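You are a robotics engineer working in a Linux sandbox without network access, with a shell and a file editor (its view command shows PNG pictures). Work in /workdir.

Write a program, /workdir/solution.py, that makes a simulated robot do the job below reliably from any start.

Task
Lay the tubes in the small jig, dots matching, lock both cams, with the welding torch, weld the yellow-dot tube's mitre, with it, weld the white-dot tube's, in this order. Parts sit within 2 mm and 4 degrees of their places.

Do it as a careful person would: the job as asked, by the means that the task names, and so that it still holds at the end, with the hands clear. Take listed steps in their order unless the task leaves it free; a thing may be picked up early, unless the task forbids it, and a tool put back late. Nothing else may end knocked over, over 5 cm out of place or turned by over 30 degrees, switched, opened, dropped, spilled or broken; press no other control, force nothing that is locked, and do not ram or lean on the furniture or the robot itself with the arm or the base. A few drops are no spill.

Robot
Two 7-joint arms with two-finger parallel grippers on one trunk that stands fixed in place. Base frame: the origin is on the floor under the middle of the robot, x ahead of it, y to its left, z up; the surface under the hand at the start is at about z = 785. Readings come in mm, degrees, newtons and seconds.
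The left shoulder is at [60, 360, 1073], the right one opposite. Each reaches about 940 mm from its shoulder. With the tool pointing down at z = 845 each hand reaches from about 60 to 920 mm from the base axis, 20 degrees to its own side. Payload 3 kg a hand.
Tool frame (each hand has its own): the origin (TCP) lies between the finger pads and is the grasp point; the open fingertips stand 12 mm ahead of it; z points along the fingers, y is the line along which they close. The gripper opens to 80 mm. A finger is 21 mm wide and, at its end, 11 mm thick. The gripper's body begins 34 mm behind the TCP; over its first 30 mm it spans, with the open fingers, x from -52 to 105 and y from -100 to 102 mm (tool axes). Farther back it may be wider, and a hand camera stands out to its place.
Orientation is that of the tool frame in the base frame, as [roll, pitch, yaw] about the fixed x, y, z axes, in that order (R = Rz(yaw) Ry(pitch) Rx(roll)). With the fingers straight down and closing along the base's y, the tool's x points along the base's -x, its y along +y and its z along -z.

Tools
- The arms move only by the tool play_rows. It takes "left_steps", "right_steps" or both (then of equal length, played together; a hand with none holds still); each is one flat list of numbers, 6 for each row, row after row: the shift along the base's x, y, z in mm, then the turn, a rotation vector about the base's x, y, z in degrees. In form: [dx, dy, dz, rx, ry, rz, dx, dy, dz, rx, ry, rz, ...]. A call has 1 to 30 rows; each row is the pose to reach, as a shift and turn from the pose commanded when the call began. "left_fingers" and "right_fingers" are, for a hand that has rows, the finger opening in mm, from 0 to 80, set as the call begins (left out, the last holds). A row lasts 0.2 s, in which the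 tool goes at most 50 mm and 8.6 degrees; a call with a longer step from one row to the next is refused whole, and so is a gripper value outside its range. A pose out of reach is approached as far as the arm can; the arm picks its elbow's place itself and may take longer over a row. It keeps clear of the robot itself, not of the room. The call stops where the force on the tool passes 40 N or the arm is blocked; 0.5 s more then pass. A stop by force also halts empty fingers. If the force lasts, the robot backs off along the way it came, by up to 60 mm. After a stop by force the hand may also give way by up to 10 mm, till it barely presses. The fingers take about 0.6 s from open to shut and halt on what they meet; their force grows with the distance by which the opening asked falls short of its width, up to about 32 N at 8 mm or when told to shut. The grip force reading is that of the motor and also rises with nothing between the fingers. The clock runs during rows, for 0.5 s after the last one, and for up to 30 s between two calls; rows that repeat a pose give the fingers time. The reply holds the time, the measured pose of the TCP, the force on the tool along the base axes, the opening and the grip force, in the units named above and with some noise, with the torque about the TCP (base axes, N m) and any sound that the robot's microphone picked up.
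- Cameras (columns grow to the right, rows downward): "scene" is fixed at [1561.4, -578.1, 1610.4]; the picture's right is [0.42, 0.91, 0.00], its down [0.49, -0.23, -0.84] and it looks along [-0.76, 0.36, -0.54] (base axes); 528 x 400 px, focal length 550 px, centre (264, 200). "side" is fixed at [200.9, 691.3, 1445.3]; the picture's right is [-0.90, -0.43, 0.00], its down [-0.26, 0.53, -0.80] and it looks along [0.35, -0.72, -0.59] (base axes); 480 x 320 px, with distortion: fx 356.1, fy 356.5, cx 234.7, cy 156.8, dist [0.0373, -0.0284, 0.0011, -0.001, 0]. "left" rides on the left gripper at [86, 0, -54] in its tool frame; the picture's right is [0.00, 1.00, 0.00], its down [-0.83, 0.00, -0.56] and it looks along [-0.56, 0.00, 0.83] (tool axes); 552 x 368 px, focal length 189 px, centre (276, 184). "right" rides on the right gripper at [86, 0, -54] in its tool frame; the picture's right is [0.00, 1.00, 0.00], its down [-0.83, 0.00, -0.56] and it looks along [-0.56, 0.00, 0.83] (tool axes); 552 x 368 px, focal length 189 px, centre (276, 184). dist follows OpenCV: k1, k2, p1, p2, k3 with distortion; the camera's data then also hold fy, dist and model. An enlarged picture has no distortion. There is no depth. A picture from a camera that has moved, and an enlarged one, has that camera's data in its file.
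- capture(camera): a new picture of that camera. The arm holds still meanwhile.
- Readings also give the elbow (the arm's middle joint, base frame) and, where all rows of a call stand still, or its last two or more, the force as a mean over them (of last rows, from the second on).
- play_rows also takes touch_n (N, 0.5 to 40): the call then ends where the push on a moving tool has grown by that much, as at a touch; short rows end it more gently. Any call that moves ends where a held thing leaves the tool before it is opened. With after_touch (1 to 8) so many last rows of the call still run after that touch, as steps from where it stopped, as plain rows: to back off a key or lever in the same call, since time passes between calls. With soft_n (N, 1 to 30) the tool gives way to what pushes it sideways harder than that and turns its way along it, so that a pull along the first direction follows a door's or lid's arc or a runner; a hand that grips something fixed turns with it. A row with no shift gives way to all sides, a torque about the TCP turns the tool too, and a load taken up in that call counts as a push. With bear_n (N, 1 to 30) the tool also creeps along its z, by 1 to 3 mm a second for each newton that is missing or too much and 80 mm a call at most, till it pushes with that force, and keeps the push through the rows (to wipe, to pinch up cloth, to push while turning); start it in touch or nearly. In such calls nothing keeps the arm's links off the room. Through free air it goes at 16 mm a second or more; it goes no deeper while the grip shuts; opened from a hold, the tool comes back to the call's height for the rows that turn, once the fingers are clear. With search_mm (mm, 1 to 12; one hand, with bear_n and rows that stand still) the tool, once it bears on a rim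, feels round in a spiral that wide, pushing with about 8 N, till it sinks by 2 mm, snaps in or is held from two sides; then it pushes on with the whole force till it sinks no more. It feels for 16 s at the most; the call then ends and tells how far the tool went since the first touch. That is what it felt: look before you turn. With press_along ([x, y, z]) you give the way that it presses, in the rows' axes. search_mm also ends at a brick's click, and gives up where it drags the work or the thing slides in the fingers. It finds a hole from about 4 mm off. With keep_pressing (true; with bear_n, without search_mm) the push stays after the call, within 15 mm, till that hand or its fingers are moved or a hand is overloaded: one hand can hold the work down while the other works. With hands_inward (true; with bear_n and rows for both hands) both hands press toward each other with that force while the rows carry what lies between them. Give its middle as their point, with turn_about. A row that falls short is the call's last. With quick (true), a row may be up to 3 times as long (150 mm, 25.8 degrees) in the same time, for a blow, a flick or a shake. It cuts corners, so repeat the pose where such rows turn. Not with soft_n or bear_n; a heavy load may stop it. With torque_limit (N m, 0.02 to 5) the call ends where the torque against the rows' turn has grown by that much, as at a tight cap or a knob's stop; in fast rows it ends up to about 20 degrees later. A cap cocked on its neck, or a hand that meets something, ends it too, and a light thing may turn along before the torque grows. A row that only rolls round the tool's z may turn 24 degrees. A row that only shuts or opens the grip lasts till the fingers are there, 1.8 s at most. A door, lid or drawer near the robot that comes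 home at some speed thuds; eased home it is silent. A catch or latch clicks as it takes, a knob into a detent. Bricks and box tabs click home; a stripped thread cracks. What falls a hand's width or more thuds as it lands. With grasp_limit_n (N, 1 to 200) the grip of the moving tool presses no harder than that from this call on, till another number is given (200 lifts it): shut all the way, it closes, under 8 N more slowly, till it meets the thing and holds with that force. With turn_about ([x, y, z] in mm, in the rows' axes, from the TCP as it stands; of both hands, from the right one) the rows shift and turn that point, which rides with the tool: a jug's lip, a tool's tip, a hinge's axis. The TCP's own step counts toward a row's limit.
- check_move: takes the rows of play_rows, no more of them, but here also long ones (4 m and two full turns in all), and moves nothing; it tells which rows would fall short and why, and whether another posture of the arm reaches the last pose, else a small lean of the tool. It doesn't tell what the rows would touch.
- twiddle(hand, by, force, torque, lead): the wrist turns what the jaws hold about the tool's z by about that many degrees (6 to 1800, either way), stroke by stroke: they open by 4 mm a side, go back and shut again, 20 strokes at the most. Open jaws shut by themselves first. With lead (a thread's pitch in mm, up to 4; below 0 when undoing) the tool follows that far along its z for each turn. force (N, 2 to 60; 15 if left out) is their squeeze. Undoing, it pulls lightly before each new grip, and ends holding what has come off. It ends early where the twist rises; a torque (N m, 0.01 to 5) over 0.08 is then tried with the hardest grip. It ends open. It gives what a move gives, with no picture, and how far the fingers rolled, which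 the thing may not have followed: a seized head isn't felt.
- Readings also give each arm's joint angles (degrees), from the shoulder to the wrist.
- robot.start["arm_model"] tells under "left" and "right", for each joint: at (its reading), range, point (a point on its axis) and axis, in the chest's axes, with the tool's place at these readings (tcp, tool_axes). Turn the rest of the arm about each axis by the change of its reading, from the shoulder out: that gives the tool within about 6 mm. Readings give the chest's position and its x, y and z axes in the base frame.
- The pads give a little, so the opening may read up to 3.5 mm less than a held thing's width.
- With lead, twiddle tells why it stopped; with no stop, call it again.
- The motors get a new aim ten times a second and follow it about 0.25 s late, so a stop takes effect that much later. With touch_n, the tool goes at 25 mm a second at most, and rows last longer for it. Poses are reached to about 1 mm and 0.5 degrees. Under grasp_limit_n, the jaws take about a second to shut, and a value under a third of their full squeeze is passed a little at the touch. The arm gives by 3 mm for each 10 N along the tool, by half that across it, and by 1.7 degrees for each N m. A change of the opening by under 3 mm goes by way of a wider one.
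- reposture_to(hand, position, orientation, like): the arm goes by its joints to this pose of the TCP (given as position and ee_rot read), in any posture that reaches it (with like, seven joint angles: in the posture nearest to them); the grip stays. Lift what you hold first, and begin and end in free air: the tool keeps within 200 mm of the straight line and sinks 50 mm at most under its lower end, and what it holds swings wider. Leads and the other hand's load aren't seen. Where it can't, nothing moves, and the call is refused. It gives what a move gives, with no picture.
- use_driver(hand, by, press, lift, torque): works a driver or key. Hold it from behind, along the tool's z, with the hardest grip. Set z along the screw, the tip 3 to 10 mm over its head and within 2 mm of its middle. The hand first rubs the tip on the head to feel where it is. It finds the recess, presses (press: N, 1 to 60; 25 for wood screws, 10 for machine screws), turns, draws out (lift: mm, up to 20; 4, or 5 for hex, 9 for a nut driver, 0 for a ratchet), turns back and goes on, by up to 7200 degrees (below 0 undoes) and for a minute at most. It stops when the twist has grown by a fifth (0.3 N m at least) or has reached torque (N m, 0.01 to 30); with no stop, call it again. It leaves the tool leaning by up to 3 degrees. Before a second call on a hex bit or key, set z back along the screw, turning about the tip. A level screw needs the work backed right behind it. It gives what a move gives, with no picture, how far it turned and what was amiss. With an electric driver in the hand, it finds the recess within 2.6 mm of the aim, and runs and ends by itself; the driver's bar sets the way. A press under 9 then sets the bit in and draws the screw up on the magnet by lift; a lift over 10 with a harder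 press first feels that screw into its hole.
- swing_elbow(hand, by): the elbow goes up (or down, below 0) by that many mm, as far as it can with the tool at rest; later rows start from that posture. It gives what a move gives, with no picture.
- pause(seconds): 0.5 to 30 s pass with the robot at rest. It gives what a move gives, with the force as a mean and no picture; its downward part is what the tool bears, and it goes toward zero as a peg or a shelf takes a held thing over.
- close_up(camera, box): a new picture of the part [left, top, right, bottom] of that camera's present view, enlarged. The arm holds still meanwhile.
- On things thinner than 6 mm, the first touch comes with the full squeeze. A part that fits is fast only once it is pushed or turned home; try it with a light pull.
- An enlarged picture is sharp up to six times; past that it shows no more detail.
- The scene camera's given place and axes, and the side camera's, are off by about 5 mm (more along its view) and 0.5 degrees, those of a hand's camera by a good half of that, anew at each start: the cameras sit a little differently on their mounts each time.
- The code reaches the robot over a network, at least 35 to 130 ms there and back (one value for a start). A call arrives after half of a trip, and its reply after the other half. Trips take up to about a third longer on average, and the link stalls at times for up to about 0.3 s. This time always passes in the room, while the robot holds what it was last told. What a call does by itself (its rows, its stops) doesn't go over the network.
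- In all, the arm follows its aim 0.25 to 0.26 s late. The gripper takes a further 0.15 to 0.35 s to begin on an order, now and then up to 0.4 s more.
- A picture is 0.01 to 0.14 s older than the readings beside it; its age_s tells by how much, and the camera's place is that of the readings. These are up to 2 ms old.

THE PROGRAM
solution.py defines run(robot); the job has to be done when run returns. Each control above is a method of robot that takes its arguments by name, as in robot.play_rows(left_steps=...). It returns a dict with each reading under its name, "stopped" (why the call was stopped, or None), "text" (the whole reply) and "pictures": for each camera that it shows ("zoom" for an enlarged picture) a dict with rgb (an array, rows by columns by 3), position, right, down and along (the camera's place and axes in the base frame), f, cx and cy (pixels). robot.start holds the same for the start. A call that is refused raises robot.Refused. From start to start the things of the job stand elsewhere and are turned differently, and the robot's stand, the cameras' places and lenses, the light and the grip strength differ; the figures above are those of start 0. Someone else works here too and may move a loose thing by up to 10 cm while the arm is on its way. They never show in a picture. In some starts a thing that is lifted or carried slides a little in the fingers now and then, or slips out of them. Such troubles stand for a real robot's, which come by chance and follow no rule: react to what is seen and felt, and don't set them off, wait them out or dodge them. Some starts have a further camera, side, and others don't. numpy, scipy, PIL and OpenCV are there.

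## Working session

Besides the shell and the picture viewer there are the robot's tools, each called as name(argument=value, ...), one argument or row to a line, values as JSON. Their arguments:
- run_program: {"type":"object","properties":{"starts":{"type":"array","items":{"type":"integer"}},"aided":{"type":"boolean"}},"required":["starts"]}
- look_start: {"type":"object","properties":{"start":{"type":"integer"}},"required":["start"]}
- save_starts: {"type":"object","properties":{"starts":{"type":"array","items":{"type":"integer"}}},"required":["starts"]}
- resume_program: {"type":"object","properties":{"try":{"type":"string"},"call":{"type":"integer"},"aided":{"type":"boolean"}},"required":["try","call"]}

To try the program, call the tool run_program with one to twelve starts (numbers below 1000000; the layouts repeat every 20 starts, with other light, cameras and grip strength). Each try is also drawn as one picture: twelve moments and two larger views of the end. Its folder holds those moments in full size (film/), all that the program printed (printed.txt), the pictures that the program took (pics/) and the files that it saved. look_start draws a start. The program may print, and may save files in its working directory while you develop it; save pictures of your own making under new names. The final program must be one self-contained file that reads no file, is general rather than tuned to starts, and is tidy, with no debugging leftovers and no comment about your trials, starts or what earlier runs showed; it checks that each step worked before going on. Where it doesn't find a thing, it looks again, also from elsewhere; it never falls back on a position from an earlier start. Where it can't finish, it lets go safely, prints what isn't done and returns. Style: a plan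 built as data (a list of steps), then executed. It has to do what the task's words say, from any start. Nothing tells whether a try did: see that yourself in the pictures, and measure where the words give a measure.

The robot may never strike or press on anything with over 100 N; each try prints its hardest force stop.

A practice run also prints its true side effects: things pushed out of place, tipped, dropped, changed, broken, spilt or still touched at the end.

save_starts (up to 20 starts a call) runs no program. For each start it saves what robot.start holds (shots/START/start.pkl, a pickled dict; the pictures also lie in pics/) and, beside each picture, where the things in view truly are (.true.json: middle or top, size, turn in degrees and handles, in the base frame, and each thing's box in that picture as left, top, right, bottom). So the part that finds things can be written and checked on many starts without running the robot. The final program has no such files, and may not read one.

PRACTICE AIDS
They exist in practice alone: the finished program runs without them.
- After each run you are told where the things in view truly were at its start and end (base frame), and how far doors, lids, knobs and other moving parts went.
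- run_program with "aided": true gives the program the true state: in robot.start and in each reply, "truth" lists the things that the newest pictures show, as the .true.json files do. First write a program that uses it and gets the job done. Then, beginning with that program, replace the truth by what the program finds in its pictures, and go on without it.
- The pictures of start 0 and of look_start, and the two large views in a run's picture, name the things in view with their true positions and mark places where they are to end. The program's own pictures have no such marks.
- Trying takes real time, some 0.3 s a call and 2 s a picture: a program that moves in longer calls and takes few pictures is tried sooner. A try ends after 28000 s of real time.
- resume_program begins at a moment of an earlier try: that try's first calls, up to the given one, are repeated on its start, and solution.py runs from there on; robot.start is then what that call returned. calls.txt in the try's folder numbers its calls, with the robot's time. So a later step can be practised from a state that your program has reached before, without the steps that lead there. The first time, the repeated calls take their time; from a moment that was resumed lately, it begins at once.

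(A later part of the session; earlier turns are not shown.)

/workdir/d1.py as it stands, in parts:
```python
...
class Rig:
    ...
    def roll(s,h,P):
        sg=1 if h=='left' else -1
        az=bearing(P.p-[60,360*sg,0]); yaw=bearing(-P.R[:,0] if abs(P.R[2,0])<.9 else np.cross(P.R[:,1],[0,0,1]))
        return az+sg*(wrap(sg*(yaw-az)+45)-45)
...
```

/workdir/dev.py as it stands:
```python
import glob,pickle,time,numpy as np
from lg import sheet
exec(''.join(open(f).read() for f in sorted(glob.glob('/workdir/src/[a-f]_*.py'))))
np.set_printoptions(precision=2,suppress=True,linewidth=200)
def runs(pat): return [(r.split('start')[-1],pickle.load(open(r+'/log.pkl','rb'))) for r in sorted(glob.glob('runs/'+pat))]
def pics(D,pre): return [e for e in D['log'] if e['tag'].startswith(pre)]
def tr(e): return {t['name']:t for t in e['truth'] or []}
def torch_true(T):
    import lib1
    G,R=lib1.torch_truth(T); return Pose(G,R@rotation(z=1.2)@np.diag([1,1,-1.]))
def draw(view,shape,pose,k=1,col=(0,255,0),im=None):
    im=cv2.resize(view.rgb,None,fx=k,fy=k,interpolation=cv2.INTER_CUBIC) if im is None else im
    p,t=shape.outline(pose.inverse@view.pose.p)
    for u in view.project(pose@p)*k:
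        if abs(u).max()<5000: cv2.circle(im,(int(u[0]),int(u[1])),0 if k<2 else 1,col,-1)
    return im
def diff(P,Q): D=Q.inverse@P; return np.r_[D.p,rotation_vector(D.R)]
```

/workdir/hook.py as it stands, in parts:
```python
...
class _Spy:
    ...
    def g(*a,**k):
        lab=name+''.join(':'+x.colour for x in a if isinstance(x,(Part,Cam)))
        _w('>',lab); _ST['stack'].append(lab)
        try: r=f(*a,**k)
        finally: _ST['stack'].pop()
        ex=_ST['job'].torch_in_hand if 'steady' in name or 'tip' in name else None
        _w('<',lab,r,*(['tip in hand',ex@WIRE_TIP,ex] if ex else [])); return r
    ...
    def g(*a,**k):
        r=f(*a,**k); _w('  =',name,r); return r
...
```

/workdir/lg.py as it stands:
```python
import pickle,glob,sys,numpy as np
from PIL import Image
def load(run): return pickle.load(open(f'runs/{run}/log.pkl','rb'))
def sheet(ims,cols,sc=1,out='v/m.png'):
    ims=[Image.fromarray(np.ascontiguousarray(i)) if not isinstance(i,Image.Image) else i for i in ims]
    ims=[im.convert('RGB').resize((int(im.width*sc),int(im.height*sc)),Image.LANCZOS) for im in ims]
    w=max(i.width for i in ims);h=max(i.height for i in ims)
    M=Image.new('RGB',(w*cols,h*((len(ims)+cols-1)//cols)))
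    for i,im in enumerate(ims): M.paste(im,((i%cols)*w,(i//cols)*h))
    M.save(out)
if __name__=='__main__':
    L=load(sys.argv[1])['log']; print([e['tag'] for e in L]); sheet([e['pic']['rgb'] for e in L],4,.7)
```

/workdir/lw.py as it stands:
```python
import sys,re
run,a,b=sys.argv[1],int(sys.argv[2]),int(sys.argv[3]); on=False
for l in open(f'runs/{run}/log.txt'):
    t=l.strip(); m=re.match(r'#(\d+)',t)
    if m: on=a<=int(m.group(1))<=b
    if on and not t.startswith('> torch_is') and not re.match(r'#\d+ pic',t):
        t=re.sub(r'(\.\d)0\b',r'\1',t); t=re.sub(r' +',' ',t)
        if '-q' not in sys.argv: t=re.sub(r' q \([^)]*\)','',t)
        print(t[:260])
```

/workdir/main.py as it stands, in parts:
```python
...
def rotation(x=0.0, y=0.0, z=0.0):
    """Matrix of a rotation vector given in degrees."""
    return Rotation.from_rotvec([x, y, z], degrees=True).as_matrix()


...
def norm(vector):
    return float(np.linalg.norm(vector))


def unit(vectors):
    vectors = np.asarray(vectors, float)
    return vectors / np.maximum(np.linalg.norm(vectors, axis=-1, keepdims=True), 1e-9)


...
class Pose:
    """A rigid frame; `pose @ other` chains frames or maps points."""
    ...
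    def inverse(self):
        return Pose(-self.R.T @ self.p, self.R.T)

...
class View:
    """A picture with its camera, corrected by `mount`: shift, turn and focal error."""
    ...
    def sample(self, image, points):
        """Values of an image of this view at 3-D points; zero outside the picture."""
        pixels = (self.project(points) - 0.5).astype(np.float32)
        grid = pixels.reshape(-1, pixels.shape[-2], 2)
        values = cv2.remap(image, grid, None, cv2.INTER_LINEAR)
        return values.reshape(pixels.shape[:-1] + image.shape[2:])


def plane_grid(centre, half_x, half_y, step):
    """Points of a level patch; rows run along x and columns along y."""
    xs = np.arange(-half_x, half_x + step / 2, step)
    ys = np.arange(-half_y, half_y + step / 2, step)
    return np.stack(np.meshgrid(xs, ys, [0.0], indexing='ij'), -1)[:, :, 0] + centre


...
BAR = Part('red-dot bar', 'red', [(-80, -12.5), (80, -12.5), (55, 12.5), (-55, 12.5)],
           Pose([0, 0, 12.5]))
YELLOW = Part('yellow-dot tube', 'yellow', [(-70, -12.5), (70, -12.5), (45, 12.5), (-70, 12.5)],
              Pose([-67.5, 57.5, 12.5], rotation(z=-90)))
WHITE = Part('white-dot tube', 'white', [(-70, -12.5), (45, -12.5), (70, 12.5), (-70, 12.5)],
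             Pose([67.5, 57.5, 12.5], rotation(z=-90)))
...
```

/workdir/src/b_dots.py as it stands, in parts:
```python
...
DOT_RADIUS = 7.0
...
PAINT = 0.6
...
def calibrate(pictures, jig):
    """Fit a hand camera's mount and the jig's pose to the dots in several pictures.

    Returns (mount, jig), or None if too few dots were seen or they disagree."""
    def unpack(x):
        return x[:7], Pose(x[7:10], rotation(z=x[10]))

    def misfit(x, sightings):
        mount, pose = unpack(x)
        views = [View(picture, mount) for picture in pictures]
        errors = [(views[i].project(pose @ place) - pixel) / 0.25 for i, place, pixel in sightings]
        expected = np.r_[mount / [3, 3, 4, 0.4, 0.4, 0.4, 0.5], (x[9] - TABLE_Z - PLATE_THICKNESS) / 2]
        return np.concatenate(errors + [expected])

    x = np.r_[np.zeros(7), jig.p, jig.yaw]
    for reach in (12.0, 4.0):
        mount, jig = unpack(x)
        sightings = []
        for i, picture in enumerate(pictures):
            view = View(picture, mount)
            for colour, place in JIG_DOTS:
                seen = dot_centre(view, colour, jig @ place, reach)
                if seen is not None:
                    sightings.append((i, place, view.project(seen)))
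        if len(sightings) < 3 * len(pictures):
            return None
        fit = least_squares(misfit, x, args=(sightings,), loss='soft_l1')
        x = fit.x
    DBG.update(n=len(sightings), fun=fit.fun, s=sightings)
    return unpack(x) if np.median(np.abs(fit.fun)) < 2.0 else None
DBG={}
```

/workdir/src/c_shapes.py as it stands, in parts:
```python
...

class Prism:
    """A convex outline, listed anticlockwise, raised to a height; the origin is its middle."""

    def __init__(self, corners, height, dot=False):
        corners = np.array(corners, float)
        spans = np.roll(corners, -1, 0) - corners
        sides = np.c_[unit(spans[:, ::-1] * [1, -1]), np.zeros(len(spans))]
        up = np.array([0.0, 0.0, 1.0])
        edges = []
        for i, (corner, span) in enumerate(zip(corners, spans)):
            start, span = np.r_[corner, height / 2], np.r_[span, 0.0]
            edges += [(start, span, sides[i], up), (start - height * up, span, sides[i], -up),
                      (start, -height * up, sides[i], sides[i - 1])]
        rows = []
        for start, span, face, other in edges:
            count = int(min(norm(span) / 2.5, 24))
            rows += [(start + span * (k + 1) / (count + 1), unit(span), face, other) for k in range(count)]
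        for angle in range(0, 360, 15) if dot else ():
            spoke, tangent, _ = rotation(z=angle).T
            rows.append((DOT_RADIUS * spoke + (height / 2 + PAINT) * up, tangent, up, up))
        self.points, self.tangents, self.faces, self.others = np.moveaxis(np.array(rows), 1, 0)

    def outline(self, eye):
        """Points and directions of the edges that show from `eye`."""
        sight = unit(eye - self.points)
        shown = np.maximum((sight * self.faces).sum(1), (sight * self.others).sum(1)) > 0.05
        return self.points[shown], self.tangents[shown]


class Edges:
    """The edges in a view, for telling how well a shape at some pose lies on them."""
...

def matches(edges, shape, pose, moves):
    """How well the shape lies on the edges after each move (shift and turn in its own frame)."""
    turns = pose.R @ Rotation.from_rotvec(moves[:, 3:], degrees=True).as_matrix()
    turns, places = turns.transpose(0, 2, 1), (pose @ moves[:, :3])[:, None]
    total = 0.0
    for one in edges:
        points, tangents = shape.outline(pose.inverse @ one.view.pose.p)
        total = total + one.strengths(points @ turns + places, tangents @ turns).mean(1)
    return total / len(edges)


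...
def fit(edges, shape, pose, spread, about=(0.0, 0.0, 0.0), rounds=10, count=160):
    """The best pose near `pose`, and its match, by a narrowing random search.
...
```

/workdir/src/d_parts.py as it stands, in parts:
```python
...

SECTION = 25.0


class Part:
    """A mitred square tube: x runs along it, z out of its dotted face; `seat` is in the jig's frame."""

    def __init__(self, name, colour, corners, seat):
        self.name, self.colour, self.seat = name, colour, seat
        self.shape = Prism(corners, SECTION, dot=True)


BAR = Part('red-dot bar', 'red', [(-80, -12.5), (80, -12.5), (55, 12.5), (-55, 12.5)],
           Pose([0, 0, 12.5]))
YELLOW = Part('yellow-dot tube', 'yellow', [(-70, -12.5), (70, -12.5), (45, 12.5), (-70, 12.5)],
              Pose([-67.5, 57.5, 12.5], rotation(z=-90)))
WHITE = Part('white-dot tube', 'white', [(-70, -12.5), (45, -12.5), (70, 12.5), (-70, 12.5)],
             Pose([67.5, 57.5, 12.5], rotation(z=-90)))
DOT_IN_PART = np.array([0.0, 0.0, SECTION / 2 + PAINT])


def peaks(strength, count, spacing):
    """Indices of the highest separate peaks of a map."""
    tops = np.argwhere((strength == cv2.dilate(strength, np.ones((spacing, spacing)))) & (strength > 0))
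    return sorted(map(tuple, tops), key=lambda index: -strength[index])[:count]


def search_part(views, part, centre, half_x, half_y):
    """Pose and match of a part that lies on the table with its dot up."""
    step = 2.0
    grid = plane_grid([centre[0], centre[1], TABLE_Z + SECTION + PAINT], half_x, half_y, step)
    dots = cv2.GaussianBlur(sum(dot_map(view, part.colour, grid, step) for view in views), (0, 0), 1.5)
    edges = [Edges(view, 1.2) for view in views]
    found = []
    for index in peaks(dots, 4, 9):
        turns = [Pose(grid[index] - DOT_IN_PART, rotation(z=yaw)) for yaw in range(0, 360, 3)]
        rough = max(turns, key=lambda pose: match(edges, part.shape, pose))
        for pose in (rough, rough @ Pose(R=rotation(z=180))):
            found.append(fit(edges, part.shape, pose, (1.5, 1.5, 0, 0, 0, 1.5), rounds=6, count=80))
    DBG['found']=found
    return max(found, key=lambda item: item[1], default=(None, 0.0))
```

```bash
cd /workdir && cat > t19.py <<'E'
from dev import *
import sys
PARTS={'red':(BAR,'mitred bar'),'yellow':(YELLOW,'yellow-dot tube'),'white':(WHITE,'white-dot tube')}
D=runs('026_start3')[0][1]
ims=[]
for i in (12,15,22,23,30,38):
    e=D['log'][i]; c=e['tag'].split(':')[-1]; part,nm=PARTS[c]; t=tr(e)[nm]
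    v=View(e['pic'],e['mount']); yaw=t['yaw']+(90 if c=='red' else 0)
    P=Pose(t['centre'],rotation(z=yaw))
    ims.append(draw(v,part.shape,P,1))
    print(i,e['mount'])
sheet(ims,3,1)
E
python3 t19.py
```

```text
12 [-1.35  3.27  1.54 -0.21 -0.11 -0.04 -0.1 ]
15 [-1.35  3.27  1.54 -0.21 -0.11 -0.04 -0.1 ]
22 [-1.35  3.27  1.54 -0.21 -0.11 -0.04 -0.1 ]
23 [-1.35  3.27  1.54 -0.21 -0.11 -0.04 -0.1 ]
30 [-1.35  3.27  1.54 -0.21 -0.11 -0.04 -0.1 ]
38 [-1.35  3.27  1.54 -0.21 -0.11 -0.04 -0.1 ]
```

View /workdir/v/m.png

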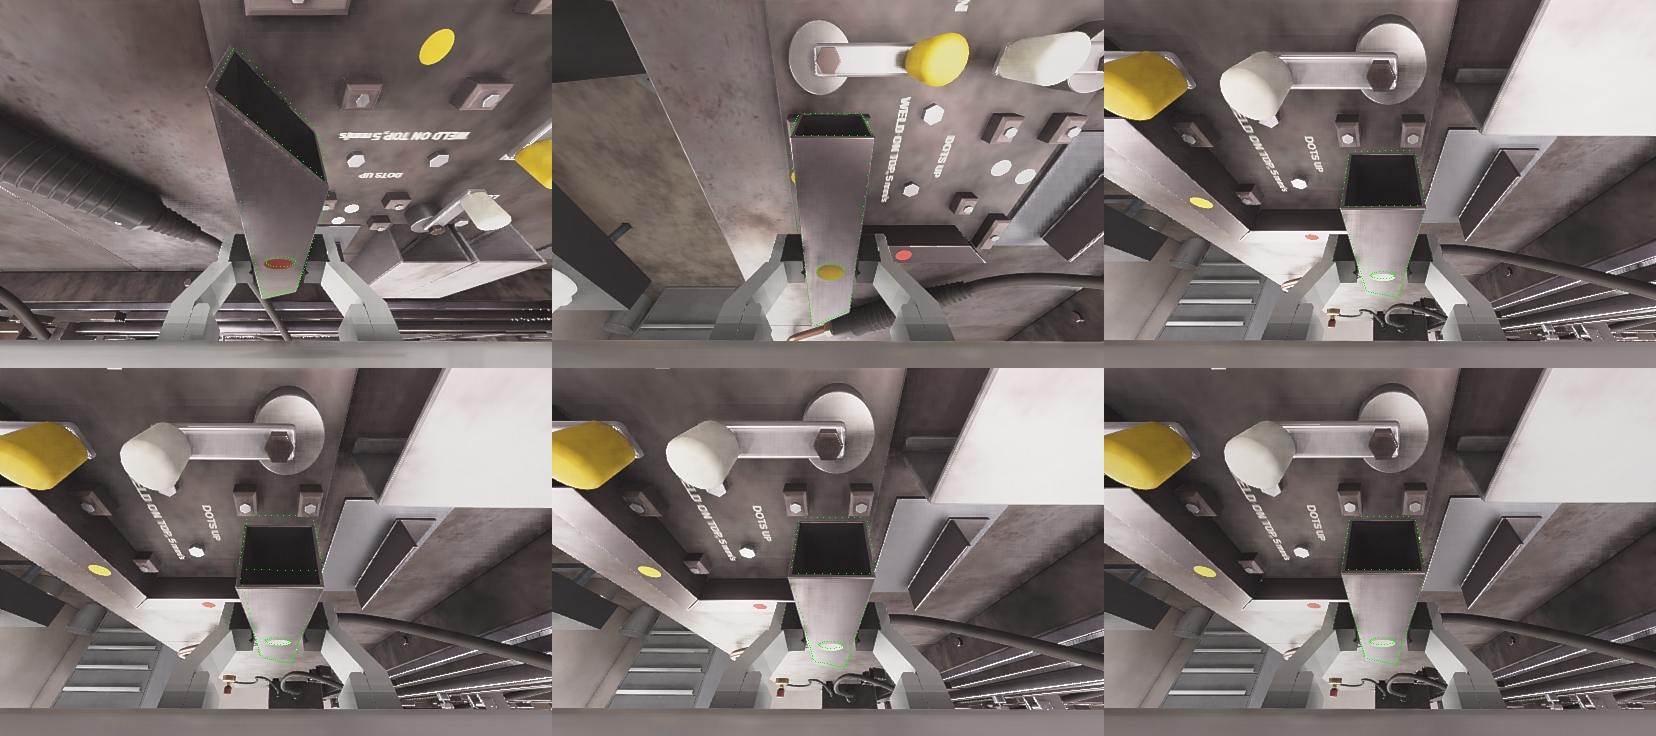

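```bash
cd /workdir && cp -r src old/src_026 && python3 - <<'E'
import re
s=open('src/c_shapes.py').read()
old=s[s.index('class Prism:'):s.index('    def outline(self, eye):')]
new='''SECTION = 25.0
WALL = 1.5


class Tube:
    """The edges of a square tube along x with a dot on top, from its outline in plan, listed anticlockwise."""

    def __init__(self, corners):
        corners = np.c_[corners, np.zeros(len(corners))]
        spans = np.roll(corners, -1, 0) - corners
        up = np.array([0.0, 0.0, 1.0])
        sides = unit(np.cross(spans, up))
        edges = []
        for i, (corner, span, side) in enumerate(zip(corners, spans, sides)):
            top = corner + SECTION / 2 * up
            edges += [(top, span, side, up), (top - SECTION * up, span, side, -up),
                      (top, -SECTION * up, side, sides[i - 1])]
            if span[1]:
                across, down = np.array([span, -SECTION * up]) * (1 - 2 * WALL / SECTION)
                first = corner + (span - across - down) / 2
                edges += [(first, across, side, side), (first + down, across, side, side),
                          (first, down, side, side), (first + across, down, side, side)]
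        rows = []
        for start, span, face, other in edges:
            count = int(min(norm(span) / 2.5, 24))
            rows += [(start + span * (k + 1) / (count + 1), unit(span), face, other) for k in range(count)]
        for angle in range(0, 360, 15):
            spoke, tangent, _ = rotation(z=angle).T
            rows.append((DOT_RADIUS * spoke + (SECTION / 2 + PAINT) * up, tangent, up, up))
        self.points, self.tangents, self.faces, self.others = np.moveaxis(np.array(rows), 1, 0)

'''
s=s.replace(old,new).replace('\n\n\n\ndef matches','\n\n\ndef matches')
open('src/c_shapes.py','w').write(s)
s=open('src/d_parts.py').read()
s=s.replace('SECTION = 25.0\n\n\n','').replace('Prism(corners, SECTION, dot=True)','Tube(corners)').replace("    DBG['found']=found\n","")
open('src/d_parts.py','w').write(s)
s=open('src/f_jig.py').read()
s=re.sub(r'KNOB = .*\n','',s)
open('src/f_jig.py','w').write(s)
s=open('src/b_dots.py').read()
s=s.replace("    DBG.update(n=len(sightings), fun=fit.fun, s=sightings)\n","").replace("DBG={}\n","")
open('src/b_dots.py','w').write(s)
E
cat > t20.py <<'E'
from dev import *
import sys
if 'old' in sys.argv: exec(''.join(open(f).read() for f in sorted(glob.glob('/workdir/old/src_026/[a-f]_*.py'))))
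PARTS={'red':(BAR,'mitred bar'),'yellow':(YELLOW,'yellow-dot tube'),'white':(WHITE,'white-dot tube')}
rng=np.random.default_rng(1); out={}
for r in sorted(glob.glob('runs/02[2-6]*')):
  if not glob.glob(r+'/log.pkl'): continue
  D=pickle.load(open(r+'/log.pkl','rb'))
  for i,e in enumerate(D['log']):
    if 'look_at_grip' not in e['tag']: continue
    c=e['tag'].split(':')[-1]; part,nm=PARTS[c]; t=tr(e).get(nm)
    if not t or t['tilt']>0: continue
    v=View(e['pic'],e['mount']); yaw=t['yaw']+(90 if c=='red' else 0)
    P=Pose(t['centre'],rotation(z=yaw)); L=Pose(*e['left']); g=P.inverse@L
    pose=P@Pose([rng.normal()*2,0,rng.normal()*1])
    pose, _ = fit([Edges(v, 4.0)], part.shape, pose, (4, 0, 2, 0, 3, 0), g.p)
    pose, q = fit([Edges(v, 1.2)], part.shape, pose, (1, 0.3, 0.7, 0.3, 1, 0.2), g.p)
    lean=round(np.degrees(np.arccos(-L.R[2,2]))/5)*5
    out.setdefault((c,lean),[]).append(np.r_[diff(pose,P),q])
for k in sorted(out): a=np.array(out[k]); print(k,len(a),'mean',a.mean(0),'sd',a.std(0))
E
python3 t20.py old; python3 t20.py
```

```text
Traceback (most recent call last):
  File "/workdir/t20.py", line 8, in <module>
    D=pickle.load(open(r+'/log.pkl','rb'))
EOFError: Ran out of input
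Traceback (most recent call last):
  File "/workdir/t20.py", line 8, in <module>
    D=pickle.load(open(r+'/log.pkl','rb'))
EOFError: Ran out of input
```

```bash
cd /workdir && find runs -name log.pkl -size 0 -delete; python3 t20.py old; python3 t20.py; du -sh runs; df -h . | tail -1
```

```text
1.5G	runs
/dev/vda        252G  3.1G   79G   4% /Traceback (most recent call last):
  File "/workdir/t20.py", line 8, in <module>
    D=pickle.load(open(r+'/log.pkl','rb'))
EOFError: Ran out of input
Traceback (most recent call last):
  File "/workdir/t20.py", line 8, in <module>
    D=pickle.load(open(r+'/log.pkl','rb'))
EOFError: Ran out of input
```

```bash
cd /workdir && find runs -name log.pkl -size -2k -print -delete; sed -i "s/^  D=pickle.load(open(r+'\/log.pkl','rb'))/  try: D=pickle.load(open(r+'\/log.pkl','rb'))\n  except EOFError: continue/" t20.py; python3 t20.py old; python3 t20.py
```

```text
runs/023_start5/log.pkl
('red', 0) 6 mean [ 0.47 -0.1   0.46  0.01 -0.68 -0.02  0.7 ] sd [0.91 0.53 0.56 0.44 1.01 0.43 0.03]
('red', 15) 2 mean [ 1.15 -0.62 -0.05 -0.01 -1.23 -0.09  0.75] sd [0.11 0.19 0.69 0.04 0.02 0.1  0.01]
('white', 0) 5 mean [ 1.37 -0.1   0.75 -0.06 -1.79 -0.07  0.6 ] sd [0.44 0.53 0.41 0.85 0.93 0.25 0.04]
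('white', 15) 4 mean [ 2.49 -0.11  0.42 -0.74 -0.72 -0.16  0.55] sd [0.91 0.17 0.46 0.46 0.25 0.21 0.01]
('yellow', 0) 8 mean [ 1.01  0.39  0.06  0.04 -1.21 -0.19  0.69] sd [0.64 0.3  0.61 0.44 0.35 0.25 0.04]
('red', 0) 6 mean [ 0.13 -0.12  0.94 -0.13 -0.64  0.09  0.69] sd [0.61 0.49 0.9  0.49 0.75 0.17 0.02]
('red', 15) 2 mean [ 0.96 -0.63  0.03 -0.06 -0.69 -0.27  0.72] sd [0.15 0.17 0.54 0.47 0.23 0.03 0.01]
('white', 0) 5 mean [ 0.9  -0.09  0.85 -0.36 -0.86 -0.08  0.62] sd [0.43 0.36 0.27 0.74 0.38 0.32 0.03]
('white', 15) 4 mean [ 1.07 -0.03  0.79 -0.87 -0.16 -0.06  0.57] sd [0.24 0.12 0.41 0.35 0.23 0.3  0.01]
('yellow', 0) 8 mean [ 0.57  0.34  0.44 -0.33 -0.82 -0.23  0.69] sd [0.48 0.29 0.42 0.36 0.27 0.19 0.04]
```

```bash
cd /workdir && python3 rep.py '02[56]*' > /dev/null; python3 lw.py 026_start4 1 400 | grep -n -A12 'line_up:yellow' | cut -c1-250 | head -70
```

```text
202:> line_up:yellow
203-< torch_is_steady False tip in hand [261.16 -87.03 -50.69] <[11.3 -0.2 -5.5] [ 0.1 -10.3 179.5]>
204:< line_up:yellow False
205-#167 290.8 play (l 2 (688.8 -97.9 1042.1) F (-0.5 1.8 0.5) T [ 0.16 0.04 -0.05] gap 70.4)
206-> back_away
207-#168 294.1 play (l 14 (658.8 160.4 1050.3) F (0.3 0.5 0.4) T [-0.01 0. -0.02] gap 70.4)
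208-#169 295.1 play (l 2 (658.8 160.1 1050.2) F (0.8 0.5 0.3) T [ 0.03 -0. -0.02] gap 70.4)
209-#170 298.1 repo (l 0 (659.2 160.4 1050.1) F (-0.3 -0.1 -0.4) T [ 0. 0.01 -0. ] gap 70.4)
210-< back_away None
211-#171 300.8 play (r 11 (716.9 -183.5 1115.8) F (-0.1 -0.1 -7.8) T [ 0.17 0.06 -0.1 ] gap 34.6)
212-> take_torch
213-< take_torch None
214-> hover:yellow
215-< torch_is_steady True tip in hand [260.93 -87.02 -51.97] <[11.3 -0.2 -5.6] [ 0.1 -10.5 179.5]>
216-#174 304.6 play (r 9 (727.3 -57.7 1108.9) F (-0.1 -0.6 -7.7) T [ 0.16 0.13 -0.13] gap 34.6)
--
266:> line_up:yellow
267-< torch_is_steady False tip in hand [260.19 -87.13 -56.89] <[11.5 -0.2 -6. ] [ 0.1 -11.6 179.5]>
268:< line_up:yellow False
269-#216 374.2 play (l 2 (688.1 -89.2 1042.3) F (-1.7 2.3 0.8) T [ 0.15 0.06 -0.04] gap 69.6)
270-> back_away
271-#217 377.8 play (l 15 (648.7 165.7 1044.6) F (0.1 -0.2 -1.1) T [-0.02 0.02 0. ] gap 69.6)
272-#218 378.7 play (l 2 (648.7 165.7 1044.5) F (0.4 -0.3 -0.8) T [-0.01 0.04 -0. ] gap 69.6)
273-#219 381.7 repo (l 0 (649.1 165.7 1044.6) F (-0.4 -0.4 -0.4) T [-0.02 -0. -0.02] gap 69.6)
274-< back_away None
275-#220 384.5 play (r 11 (715.1 -173.7 1116.4) F (-0.2 0.6 -6.9) T [ 0.06 0.06 -0.1 ] gap 34.7)
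276-> take_torch
277-< take_torch None
278-> hover:yellow
279-< torch_is_steady True tip in hand [259.82 -87.13 -58.7 ] <[11.5 -0.2 -6.1] [ 0.1 -11.9 179.5]>
280-#223 388.3 play (r 9 (727.3 -56.8 1107.3) F (-0.3 -0.2 -7.3) T [ 0.15 0.19 -0.11] gap 34.7)
--
330:> line_up:yellow
331-< torch_is_steady False tip in hand [259.78 -87.68 -57.21] <[11.3 -0.2 -6. ] [ 0.1 -11.6 179.4]>
332:< line_up:yellow False
333-#265 457.5 play (l 2 (688.3 -85.5 1042.2) F (-0.2 2.0 0.9) T [0.1 0.03 0. ] gap 69.8)
334-> back_away
335-#266 461.1 play (l 15 (655.5 170.1 1040.6) F (0.1 0.1 0.4) T [-0. -0.05 -0.01] gap 69.8)
336-#267 462.1 play (l 2 (655.6 170.0 1040.6) F (-1.0 -0.5 -0.2) T [0. 0.01 0.02] gap 69.8)
337-#268 465.0 repo (l 0 (655.8 169.6 1040.4) F (0.2 -0.5 0.1) T [ 0.01 -0. -0.04] gap 69.8)
338-< back_away None
339-#269 467.8 play (r 11 (714.9 -172.2 1117.0) F (-0.1 -0.7 -7.3) T [ 0.13 0.1 -0.11] gap 34.7)
340-> take_torch
341-< take_torch None
342-> hover:yellow
343-< torch_is_steady True tip in hand [259.74 -87.66 -57.41] <[11.3 -0.2 -6. ] [ 0.1 -11.7 179.4]>
344-#272 471.4 play (r 8 (726.7 -56.7 1108.1) F (-0.1 -1.4 -7.3) T [ 0.13 0.11 -0.1 ] gap 34.7)
--
429:> line_up:yellow
430-< torch_is_steady True tip in hand [266.33 -86.31 -10.46] <[12.3 -0.3 -2.4] [ 0.3 -1.9 179.7]>
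431-#347 621.6 play (l 7 (690.5 -91.9 1041.9) F (1.6 1.1 -1.9) T [-0.04 0. -0.02] gap 70.3) (r 7 (722.7 -88.2 1066.4) F (-1.5 -1.3 -6.1) T [ 0.12 0.07 -0.05] gap 35.2)
432-< torch_is_steady True tip in hand [266.32 -86.33 -10.6 ] <[12.3 -0.3 -2.5] [ 0.3 -1.9 179.7]>
433-#350 624.8 play (l 7 (690.2 -91.8 1042.8) F (1.0 1.2 -1.1) T [-0.02 -0.04 -0.07] gap 70.3) (r 7 (724.7 -86.9 1066.5) F (-0.8 -0.5 -5.2) T [ 0.13 0.06 -0.06] gap 35.2)
434-< torch_is_steady True tip in hand [266.27 -86.54 -10.32] <[12.3 -0.3 -2.4] [ 0.3 -1.9 179.6]>
435-#353 628.0 play (l 7 (690.7 -92.1 1041.9) F (1.1 1.4 -2.6) T [-0.09 -0.02 0. ] gap 70.3) (r 7 (722.7 -87.7 1065.6) F (-1.5 -0.7 -5.7) T [ 0.13 0.07 -0.08] gap 35.2)
436-< torch_is_steady True tip in hand [266.33 -86.31 -10.7 ] <[12.3 -0.3 -2.5] [ 0.3 -2. 179.7]>
437:< line_up:yellow True
438-> weld_run:yellow
439-#356 635.8 play (l 30 (712.5 -68.8 1041.6) F (0.5 0.2 -2.4) T [-0.07 -0.04 -0.05] gap 69.9) (r 30 (746.1 -64.8 1066.7) F (-0.8 -0.8 -5.7) T [ 0.09 0. -0.13] gap 35.2) !! heard: click
440-< weld_run:yellow None
441-#357 636.7 play (l 2 (716.9 -67.7 1039.1) F (0.1 0.2 -0.4) T [ 0. -0.02 -0.03] gap 69.6)
442-> back_away
443-#358 640.3 play (l 15 (676.3 189.0 1051.9) F (-0.7 -0.2 -0.1) T [-0.01 0.02 -0.01] gap 69.6)
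444-#359 641.3 play (l 2 (676.3 188.8 1051.9) F (-0.6 0.3 0.3) T [-0.03 -0.01 -0.02] gap 69.6)
445-#360 644.2 repo (l 0 (676.9 188.5 1052.0) F (0.0 -0.1 -0.3) T [ 0.01 -0. 0.03] gap 69.6)
446-< back_away None
447-#361 647.0 play (r 11 (746.6 -154.3 1115.5) F (-0.4 -0.3 -7.0) T [ 0.11 0.03 -0.11] gap 35.2)
448-> bare_stretches:yellow
449-#362 649.5 play (l 10 (599.2 -55.2 971.3) F (1.4 1.1 0.8) T [-0.01 -0. -0.01] gap 69.6)Traceback (most recent call last):
  File "/workdir/rep.py", line 20, in <module>
    D=pickle.load(open(r+'/log.pkl','rb'))
EOFError: Ran out of input
```

View /workdir/v/m.png

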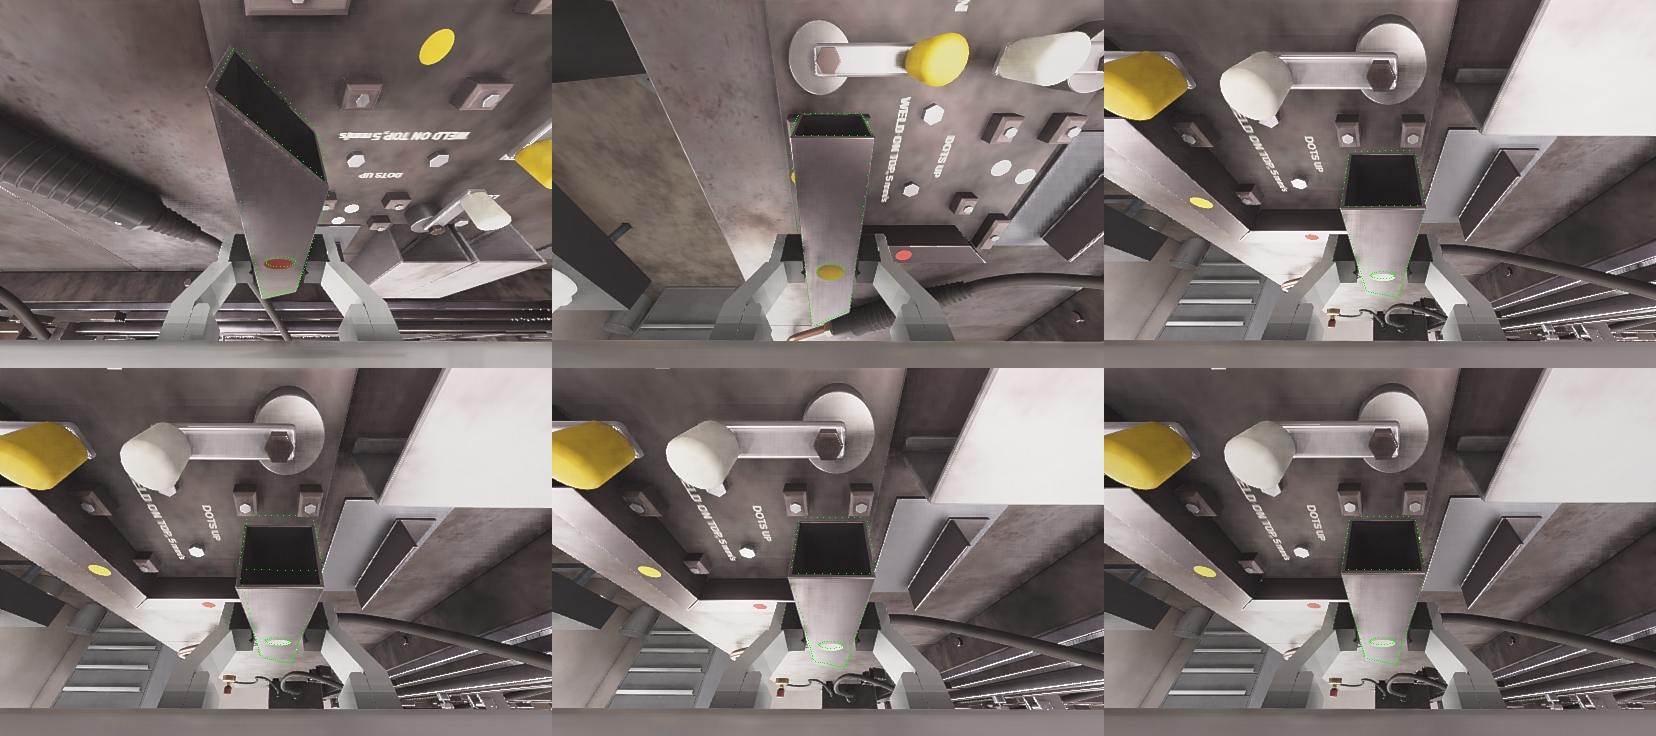

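```bash
cd /workdir && python3 - <<'E'
import glob,pickle,os
for f in glob.glob('runs/*/log.pkl'):
    try: pickle.load(open(f,'rb'))
    except EOFError: print('bad',f); os.remove(f)
    except Exception as e: pass
E
python3 rep.py '02[3-6]*' > /dev/null
```

```text
bad runs/025_start1/log.pkl
bad runs/025_start9/log.pkl
bad runs/025_start10/log.pkl
bad runs/025_start14/log.pkl
bad runs/025_start13/log.pkl
bad runs/025_start0/log.pkl
bad runs/025_start3/log.pkl
bad runs/025_start4/log.pkl
```

View /workdir/v/m.png

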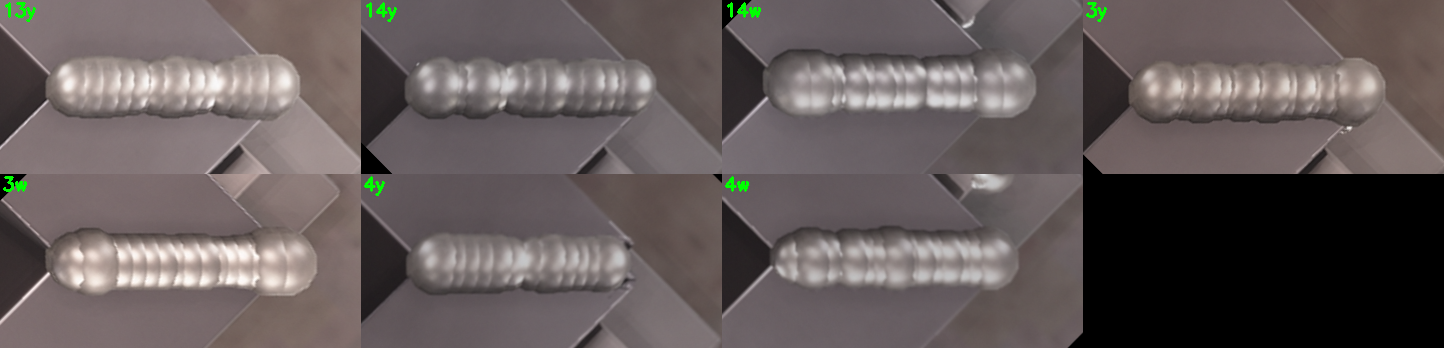

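```bash
cd /workdir && cat > beads.py <<'E'
import sys
from dev import *
ims=[]; k=float(sys.argv[2]) if len(sys.argv)>2 else .09
for name,D in runs(sys.argv[1]):
    for e in D['log']:
        if 'bare_str' in e['tag']:
            v=View(e['pic'],e['mount']); J=Pose(*e['jig']); sx=-1 if 'yellow' in e['tag'] else 1
            g=J@Pose([67.5*sx,0,25.5],rotation(z=90 if sx<0 else 180)@rotation(z=45))@plane_grid([0,0,0],11,24,k)
            im=v.sample(v.rgb,g).copy(); h,w=im.shape[:2]
            for a in np.r_[np.arange(0,36,5),35.36]:
                x=int(w/2+(17.68-a)/k); cv2.line(im,(x,h-12),(x,h),(0,255,0),1)
            for a in (0,35.36): cv2.circle(im,(int(w/2+(17.68-a)/k),h//2),2,(255,0,0),-1)
            cv2.putText(im,name+e['tag'][5],(2,16),0,.6,(0,255,0),2); ims.append(im)
sheet(ims,int(1650/ims[0].shape[1]),1)
E
python3 beads.py '026*'
```

```text
(no output)
```

View /workdir/v/m.png

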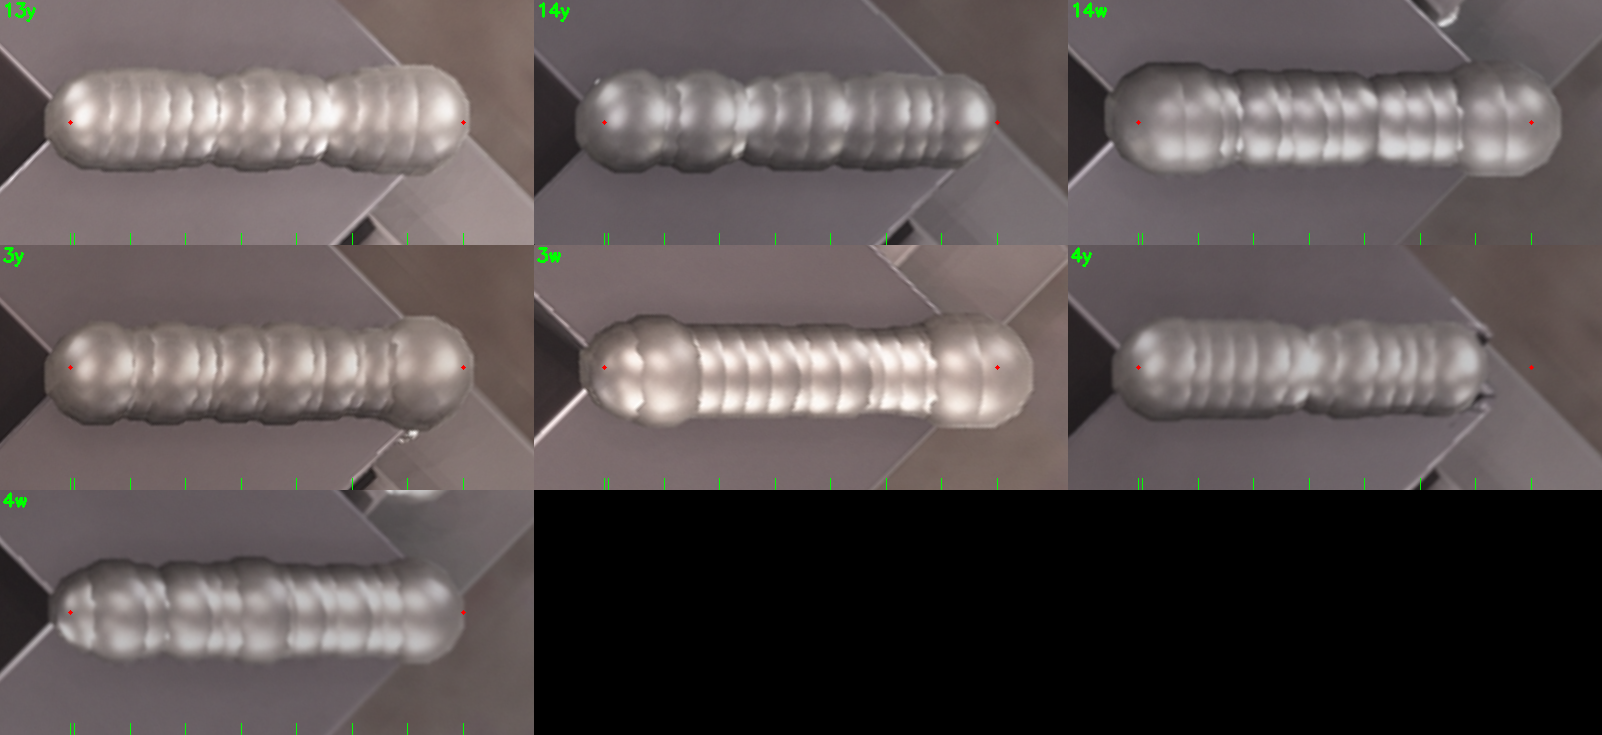

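```bash
cd /workdir && ls runs | sed 's/_start.*//' | uniq -c | tr '\n' ' '; ls -la v | head -60; cat x1.py x2.py; ls runs/020* runs/021* | head -40
```

```text
      1 002       1 003       2 004       1 006       1 007       1 008       1 009       1 010       3 011       2 012       1 013       1 014       1 015       1 016       2 017       2 018       3 019       2 020      12 021       1 022       1 023       4 024       8 025       4 026 total 95348
drwxr-xr-x 2 agent agent     4096 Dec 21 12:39 .
drwxr-xr-x 9 agent agent     4096 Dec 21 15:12 ..
-rw-r--r-- 1 agent agent   799898 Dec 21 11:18 a.png
-rw-r--r-- 1 agent agent  2966987 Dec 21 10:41 b.png
-rw-r--r-- 1 agent agent  2820245 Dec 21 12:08 c1.png
-rw-r--r-- 1 agent agent  3327481 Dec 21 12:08 c4.png
-rw-r--r-- 1 agent agent  2706992 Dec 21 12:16 c9.png
-rw-r--r-- 1 agent agent  3100378 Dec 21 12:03 cab.png
-rw-r--r-- 1 agent agent     6228 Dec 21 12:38 cal.pkl
-rw-r--r-- 1 agent agent  1358142 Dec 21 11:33 fin.png
-rw-r--r-- 1 agent agent   761166 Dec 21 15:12 m.png
-rw-r--r-- 1 agent agent  2733566 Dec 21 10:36 m_left0.png
-rw-r--r-- 1 agent agent  2710580 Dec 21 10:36 m_left1.png
-rw-r--r-- 1 agent agent  2811871 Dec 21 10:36 m_right0.png
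-rw-r--r-- 1 agent agent  2951320 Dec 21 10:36 m_right1.png
-rw-r--r-- 1 agent agent  3261562 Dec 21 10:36 m_scene0.png
-rw-r--r-- 1 agent agent  3312392 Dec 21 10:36 m_scene1.png
-rw-r--r-- 1 agent agent 51251118 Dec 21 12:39 sight.pkl
-rw-r--r-- 1 agent agent  2040452 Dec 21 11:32 w13.png
-rw-r--r-- 1 agent agent   399638 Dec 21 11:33 w13b.png
-rw-r--r-- 1 agent agent  2122587 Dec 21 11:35 w13c.png
-rw-r--r-- 1 agent agent  2821620 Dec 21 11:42 w14.png
-rw-r--r-- 1 agent agent  1846966 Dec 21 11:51 w15.png
-rw-r--r-- 1 agent agent  1477254 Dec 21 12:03 w16.png
def dev(job):
    rig,right,left=job.rig,job.right,job.left
    A=job.seam_point(YELLOW,0); u=unit(job.seam_point(YELLOW,10)-A); n=np.cross([0,0,1],u)
    def show(tag):
        p=right.pose@job.torch_in_hand@WIRE_TIP-A
        print(tag,round(rig.readings['clock'],1),np.array([p@u,p@n,p[2]]),'tcp',right.pose.p,np.array(right.reading('joint angles')))
    def step(d,k=1,hold=0):
        rows=[float(x) for i in list(range(1,k+1))+[k]*hold for x in np.r_[np.array(d)*i/k,0,0,0]]
        rig.readings=rig.robot.play_rows(left_steps=rows,right_steps=rows)
    def pause(s): rig.readings=rig.robot.pause(seconds=s)
    show('start')
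    for s in (.5,.5,1,2): pause(s); show('pause')
    for i in range(8): step(4*u,4); show('fwd')
    for s in (.5,1): pause(s); show('pause')
    step(-40*u,5); show('back')
    step(8*u,8); show('lead')
    pause(1); show('pause')
    step(16*u,16); show('fwd'); step(16*u,16); show('fwd')
    step(-40*u,5); show('back')
    step(8*u,8); show('lead')
    for k in (1,1,1,-1,-1,-1): step(k*n,1,1); show('side %d'%k)
def _dev(robot):
    job=Job(robot); rig,right,left=job.rig,job.right,job.left
    job.find_jig()
    def tq(tag,pic=True):
        T=[]
        for k in range(2):
            rig.readings=rig.robot.pause(seconds=0.5); T.append(np.array(right.reading('ft_torque'))@right.pose.R)
        if pic:
            job.torch_is_steady(); T.append(np.array(right.reading('ft_torque'))@right.pose.R)
        h=job.torch_in_hand
        _w('TQ',tag,np.mean(T,0),np.array(T)[:,1],'grip',right.reading('grip_force'),'twist',round(np.degrees(np.arctan2(h.R[2,0],-h.R[0,0])),1) if job.screw_in_hand is not None else None)
    path=job.lifting_path
    job.lifting_path=lambda rest: path(rest)[:1]
    job.pick_torch()
    job.lifting_path=path
    if not job.holds_torch(): print('not held'); return
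    _w('TQ home',job.torch_home,job.jig)
    tq('s0')
    for i,p in enumerate(path(job.torch_home)[1:]):
        right.move(p,speed=22,turn=6); tq('s%d'%(i+1))
    job.torch_in_hand=TORCH_GRIP.inverse
    for part in (YELLOW,WHITE):
        job.torch_in_hand=TORCH_GRIP.inverse
        turn=job.welding_turn(part)
        _w('TQ turn',Pose(R=turn))
        for d in (0,-10,10):
            job.torch_in_hand=TORCH_GRIP.inverse; job.screw_in_hand=None
            right.move(job.torch_at(job.seam_point(part,17,70),turn@rotation(y=d)),speed=25,turn=5); tq('%s %d'%(part.colour,d))
_run=_dev
runs/020_start3:
calls.txt
film
film.png
log.pkl
pics
printed.txt
solution.py

runs/020_start4:
calls.txt
film
film.png
log.pkl
pics
printed.txt
solution.py

runs/021_start10:
calls.txt
film
film.png
log.pkl
log.txt
pics
printed.txt
solution.py

runs/021_start11:
calls.txt
film
film.png
log.pkl
log.txt
pics
printed.txt
solution.py

runs/021_start12:
calls.txt
```

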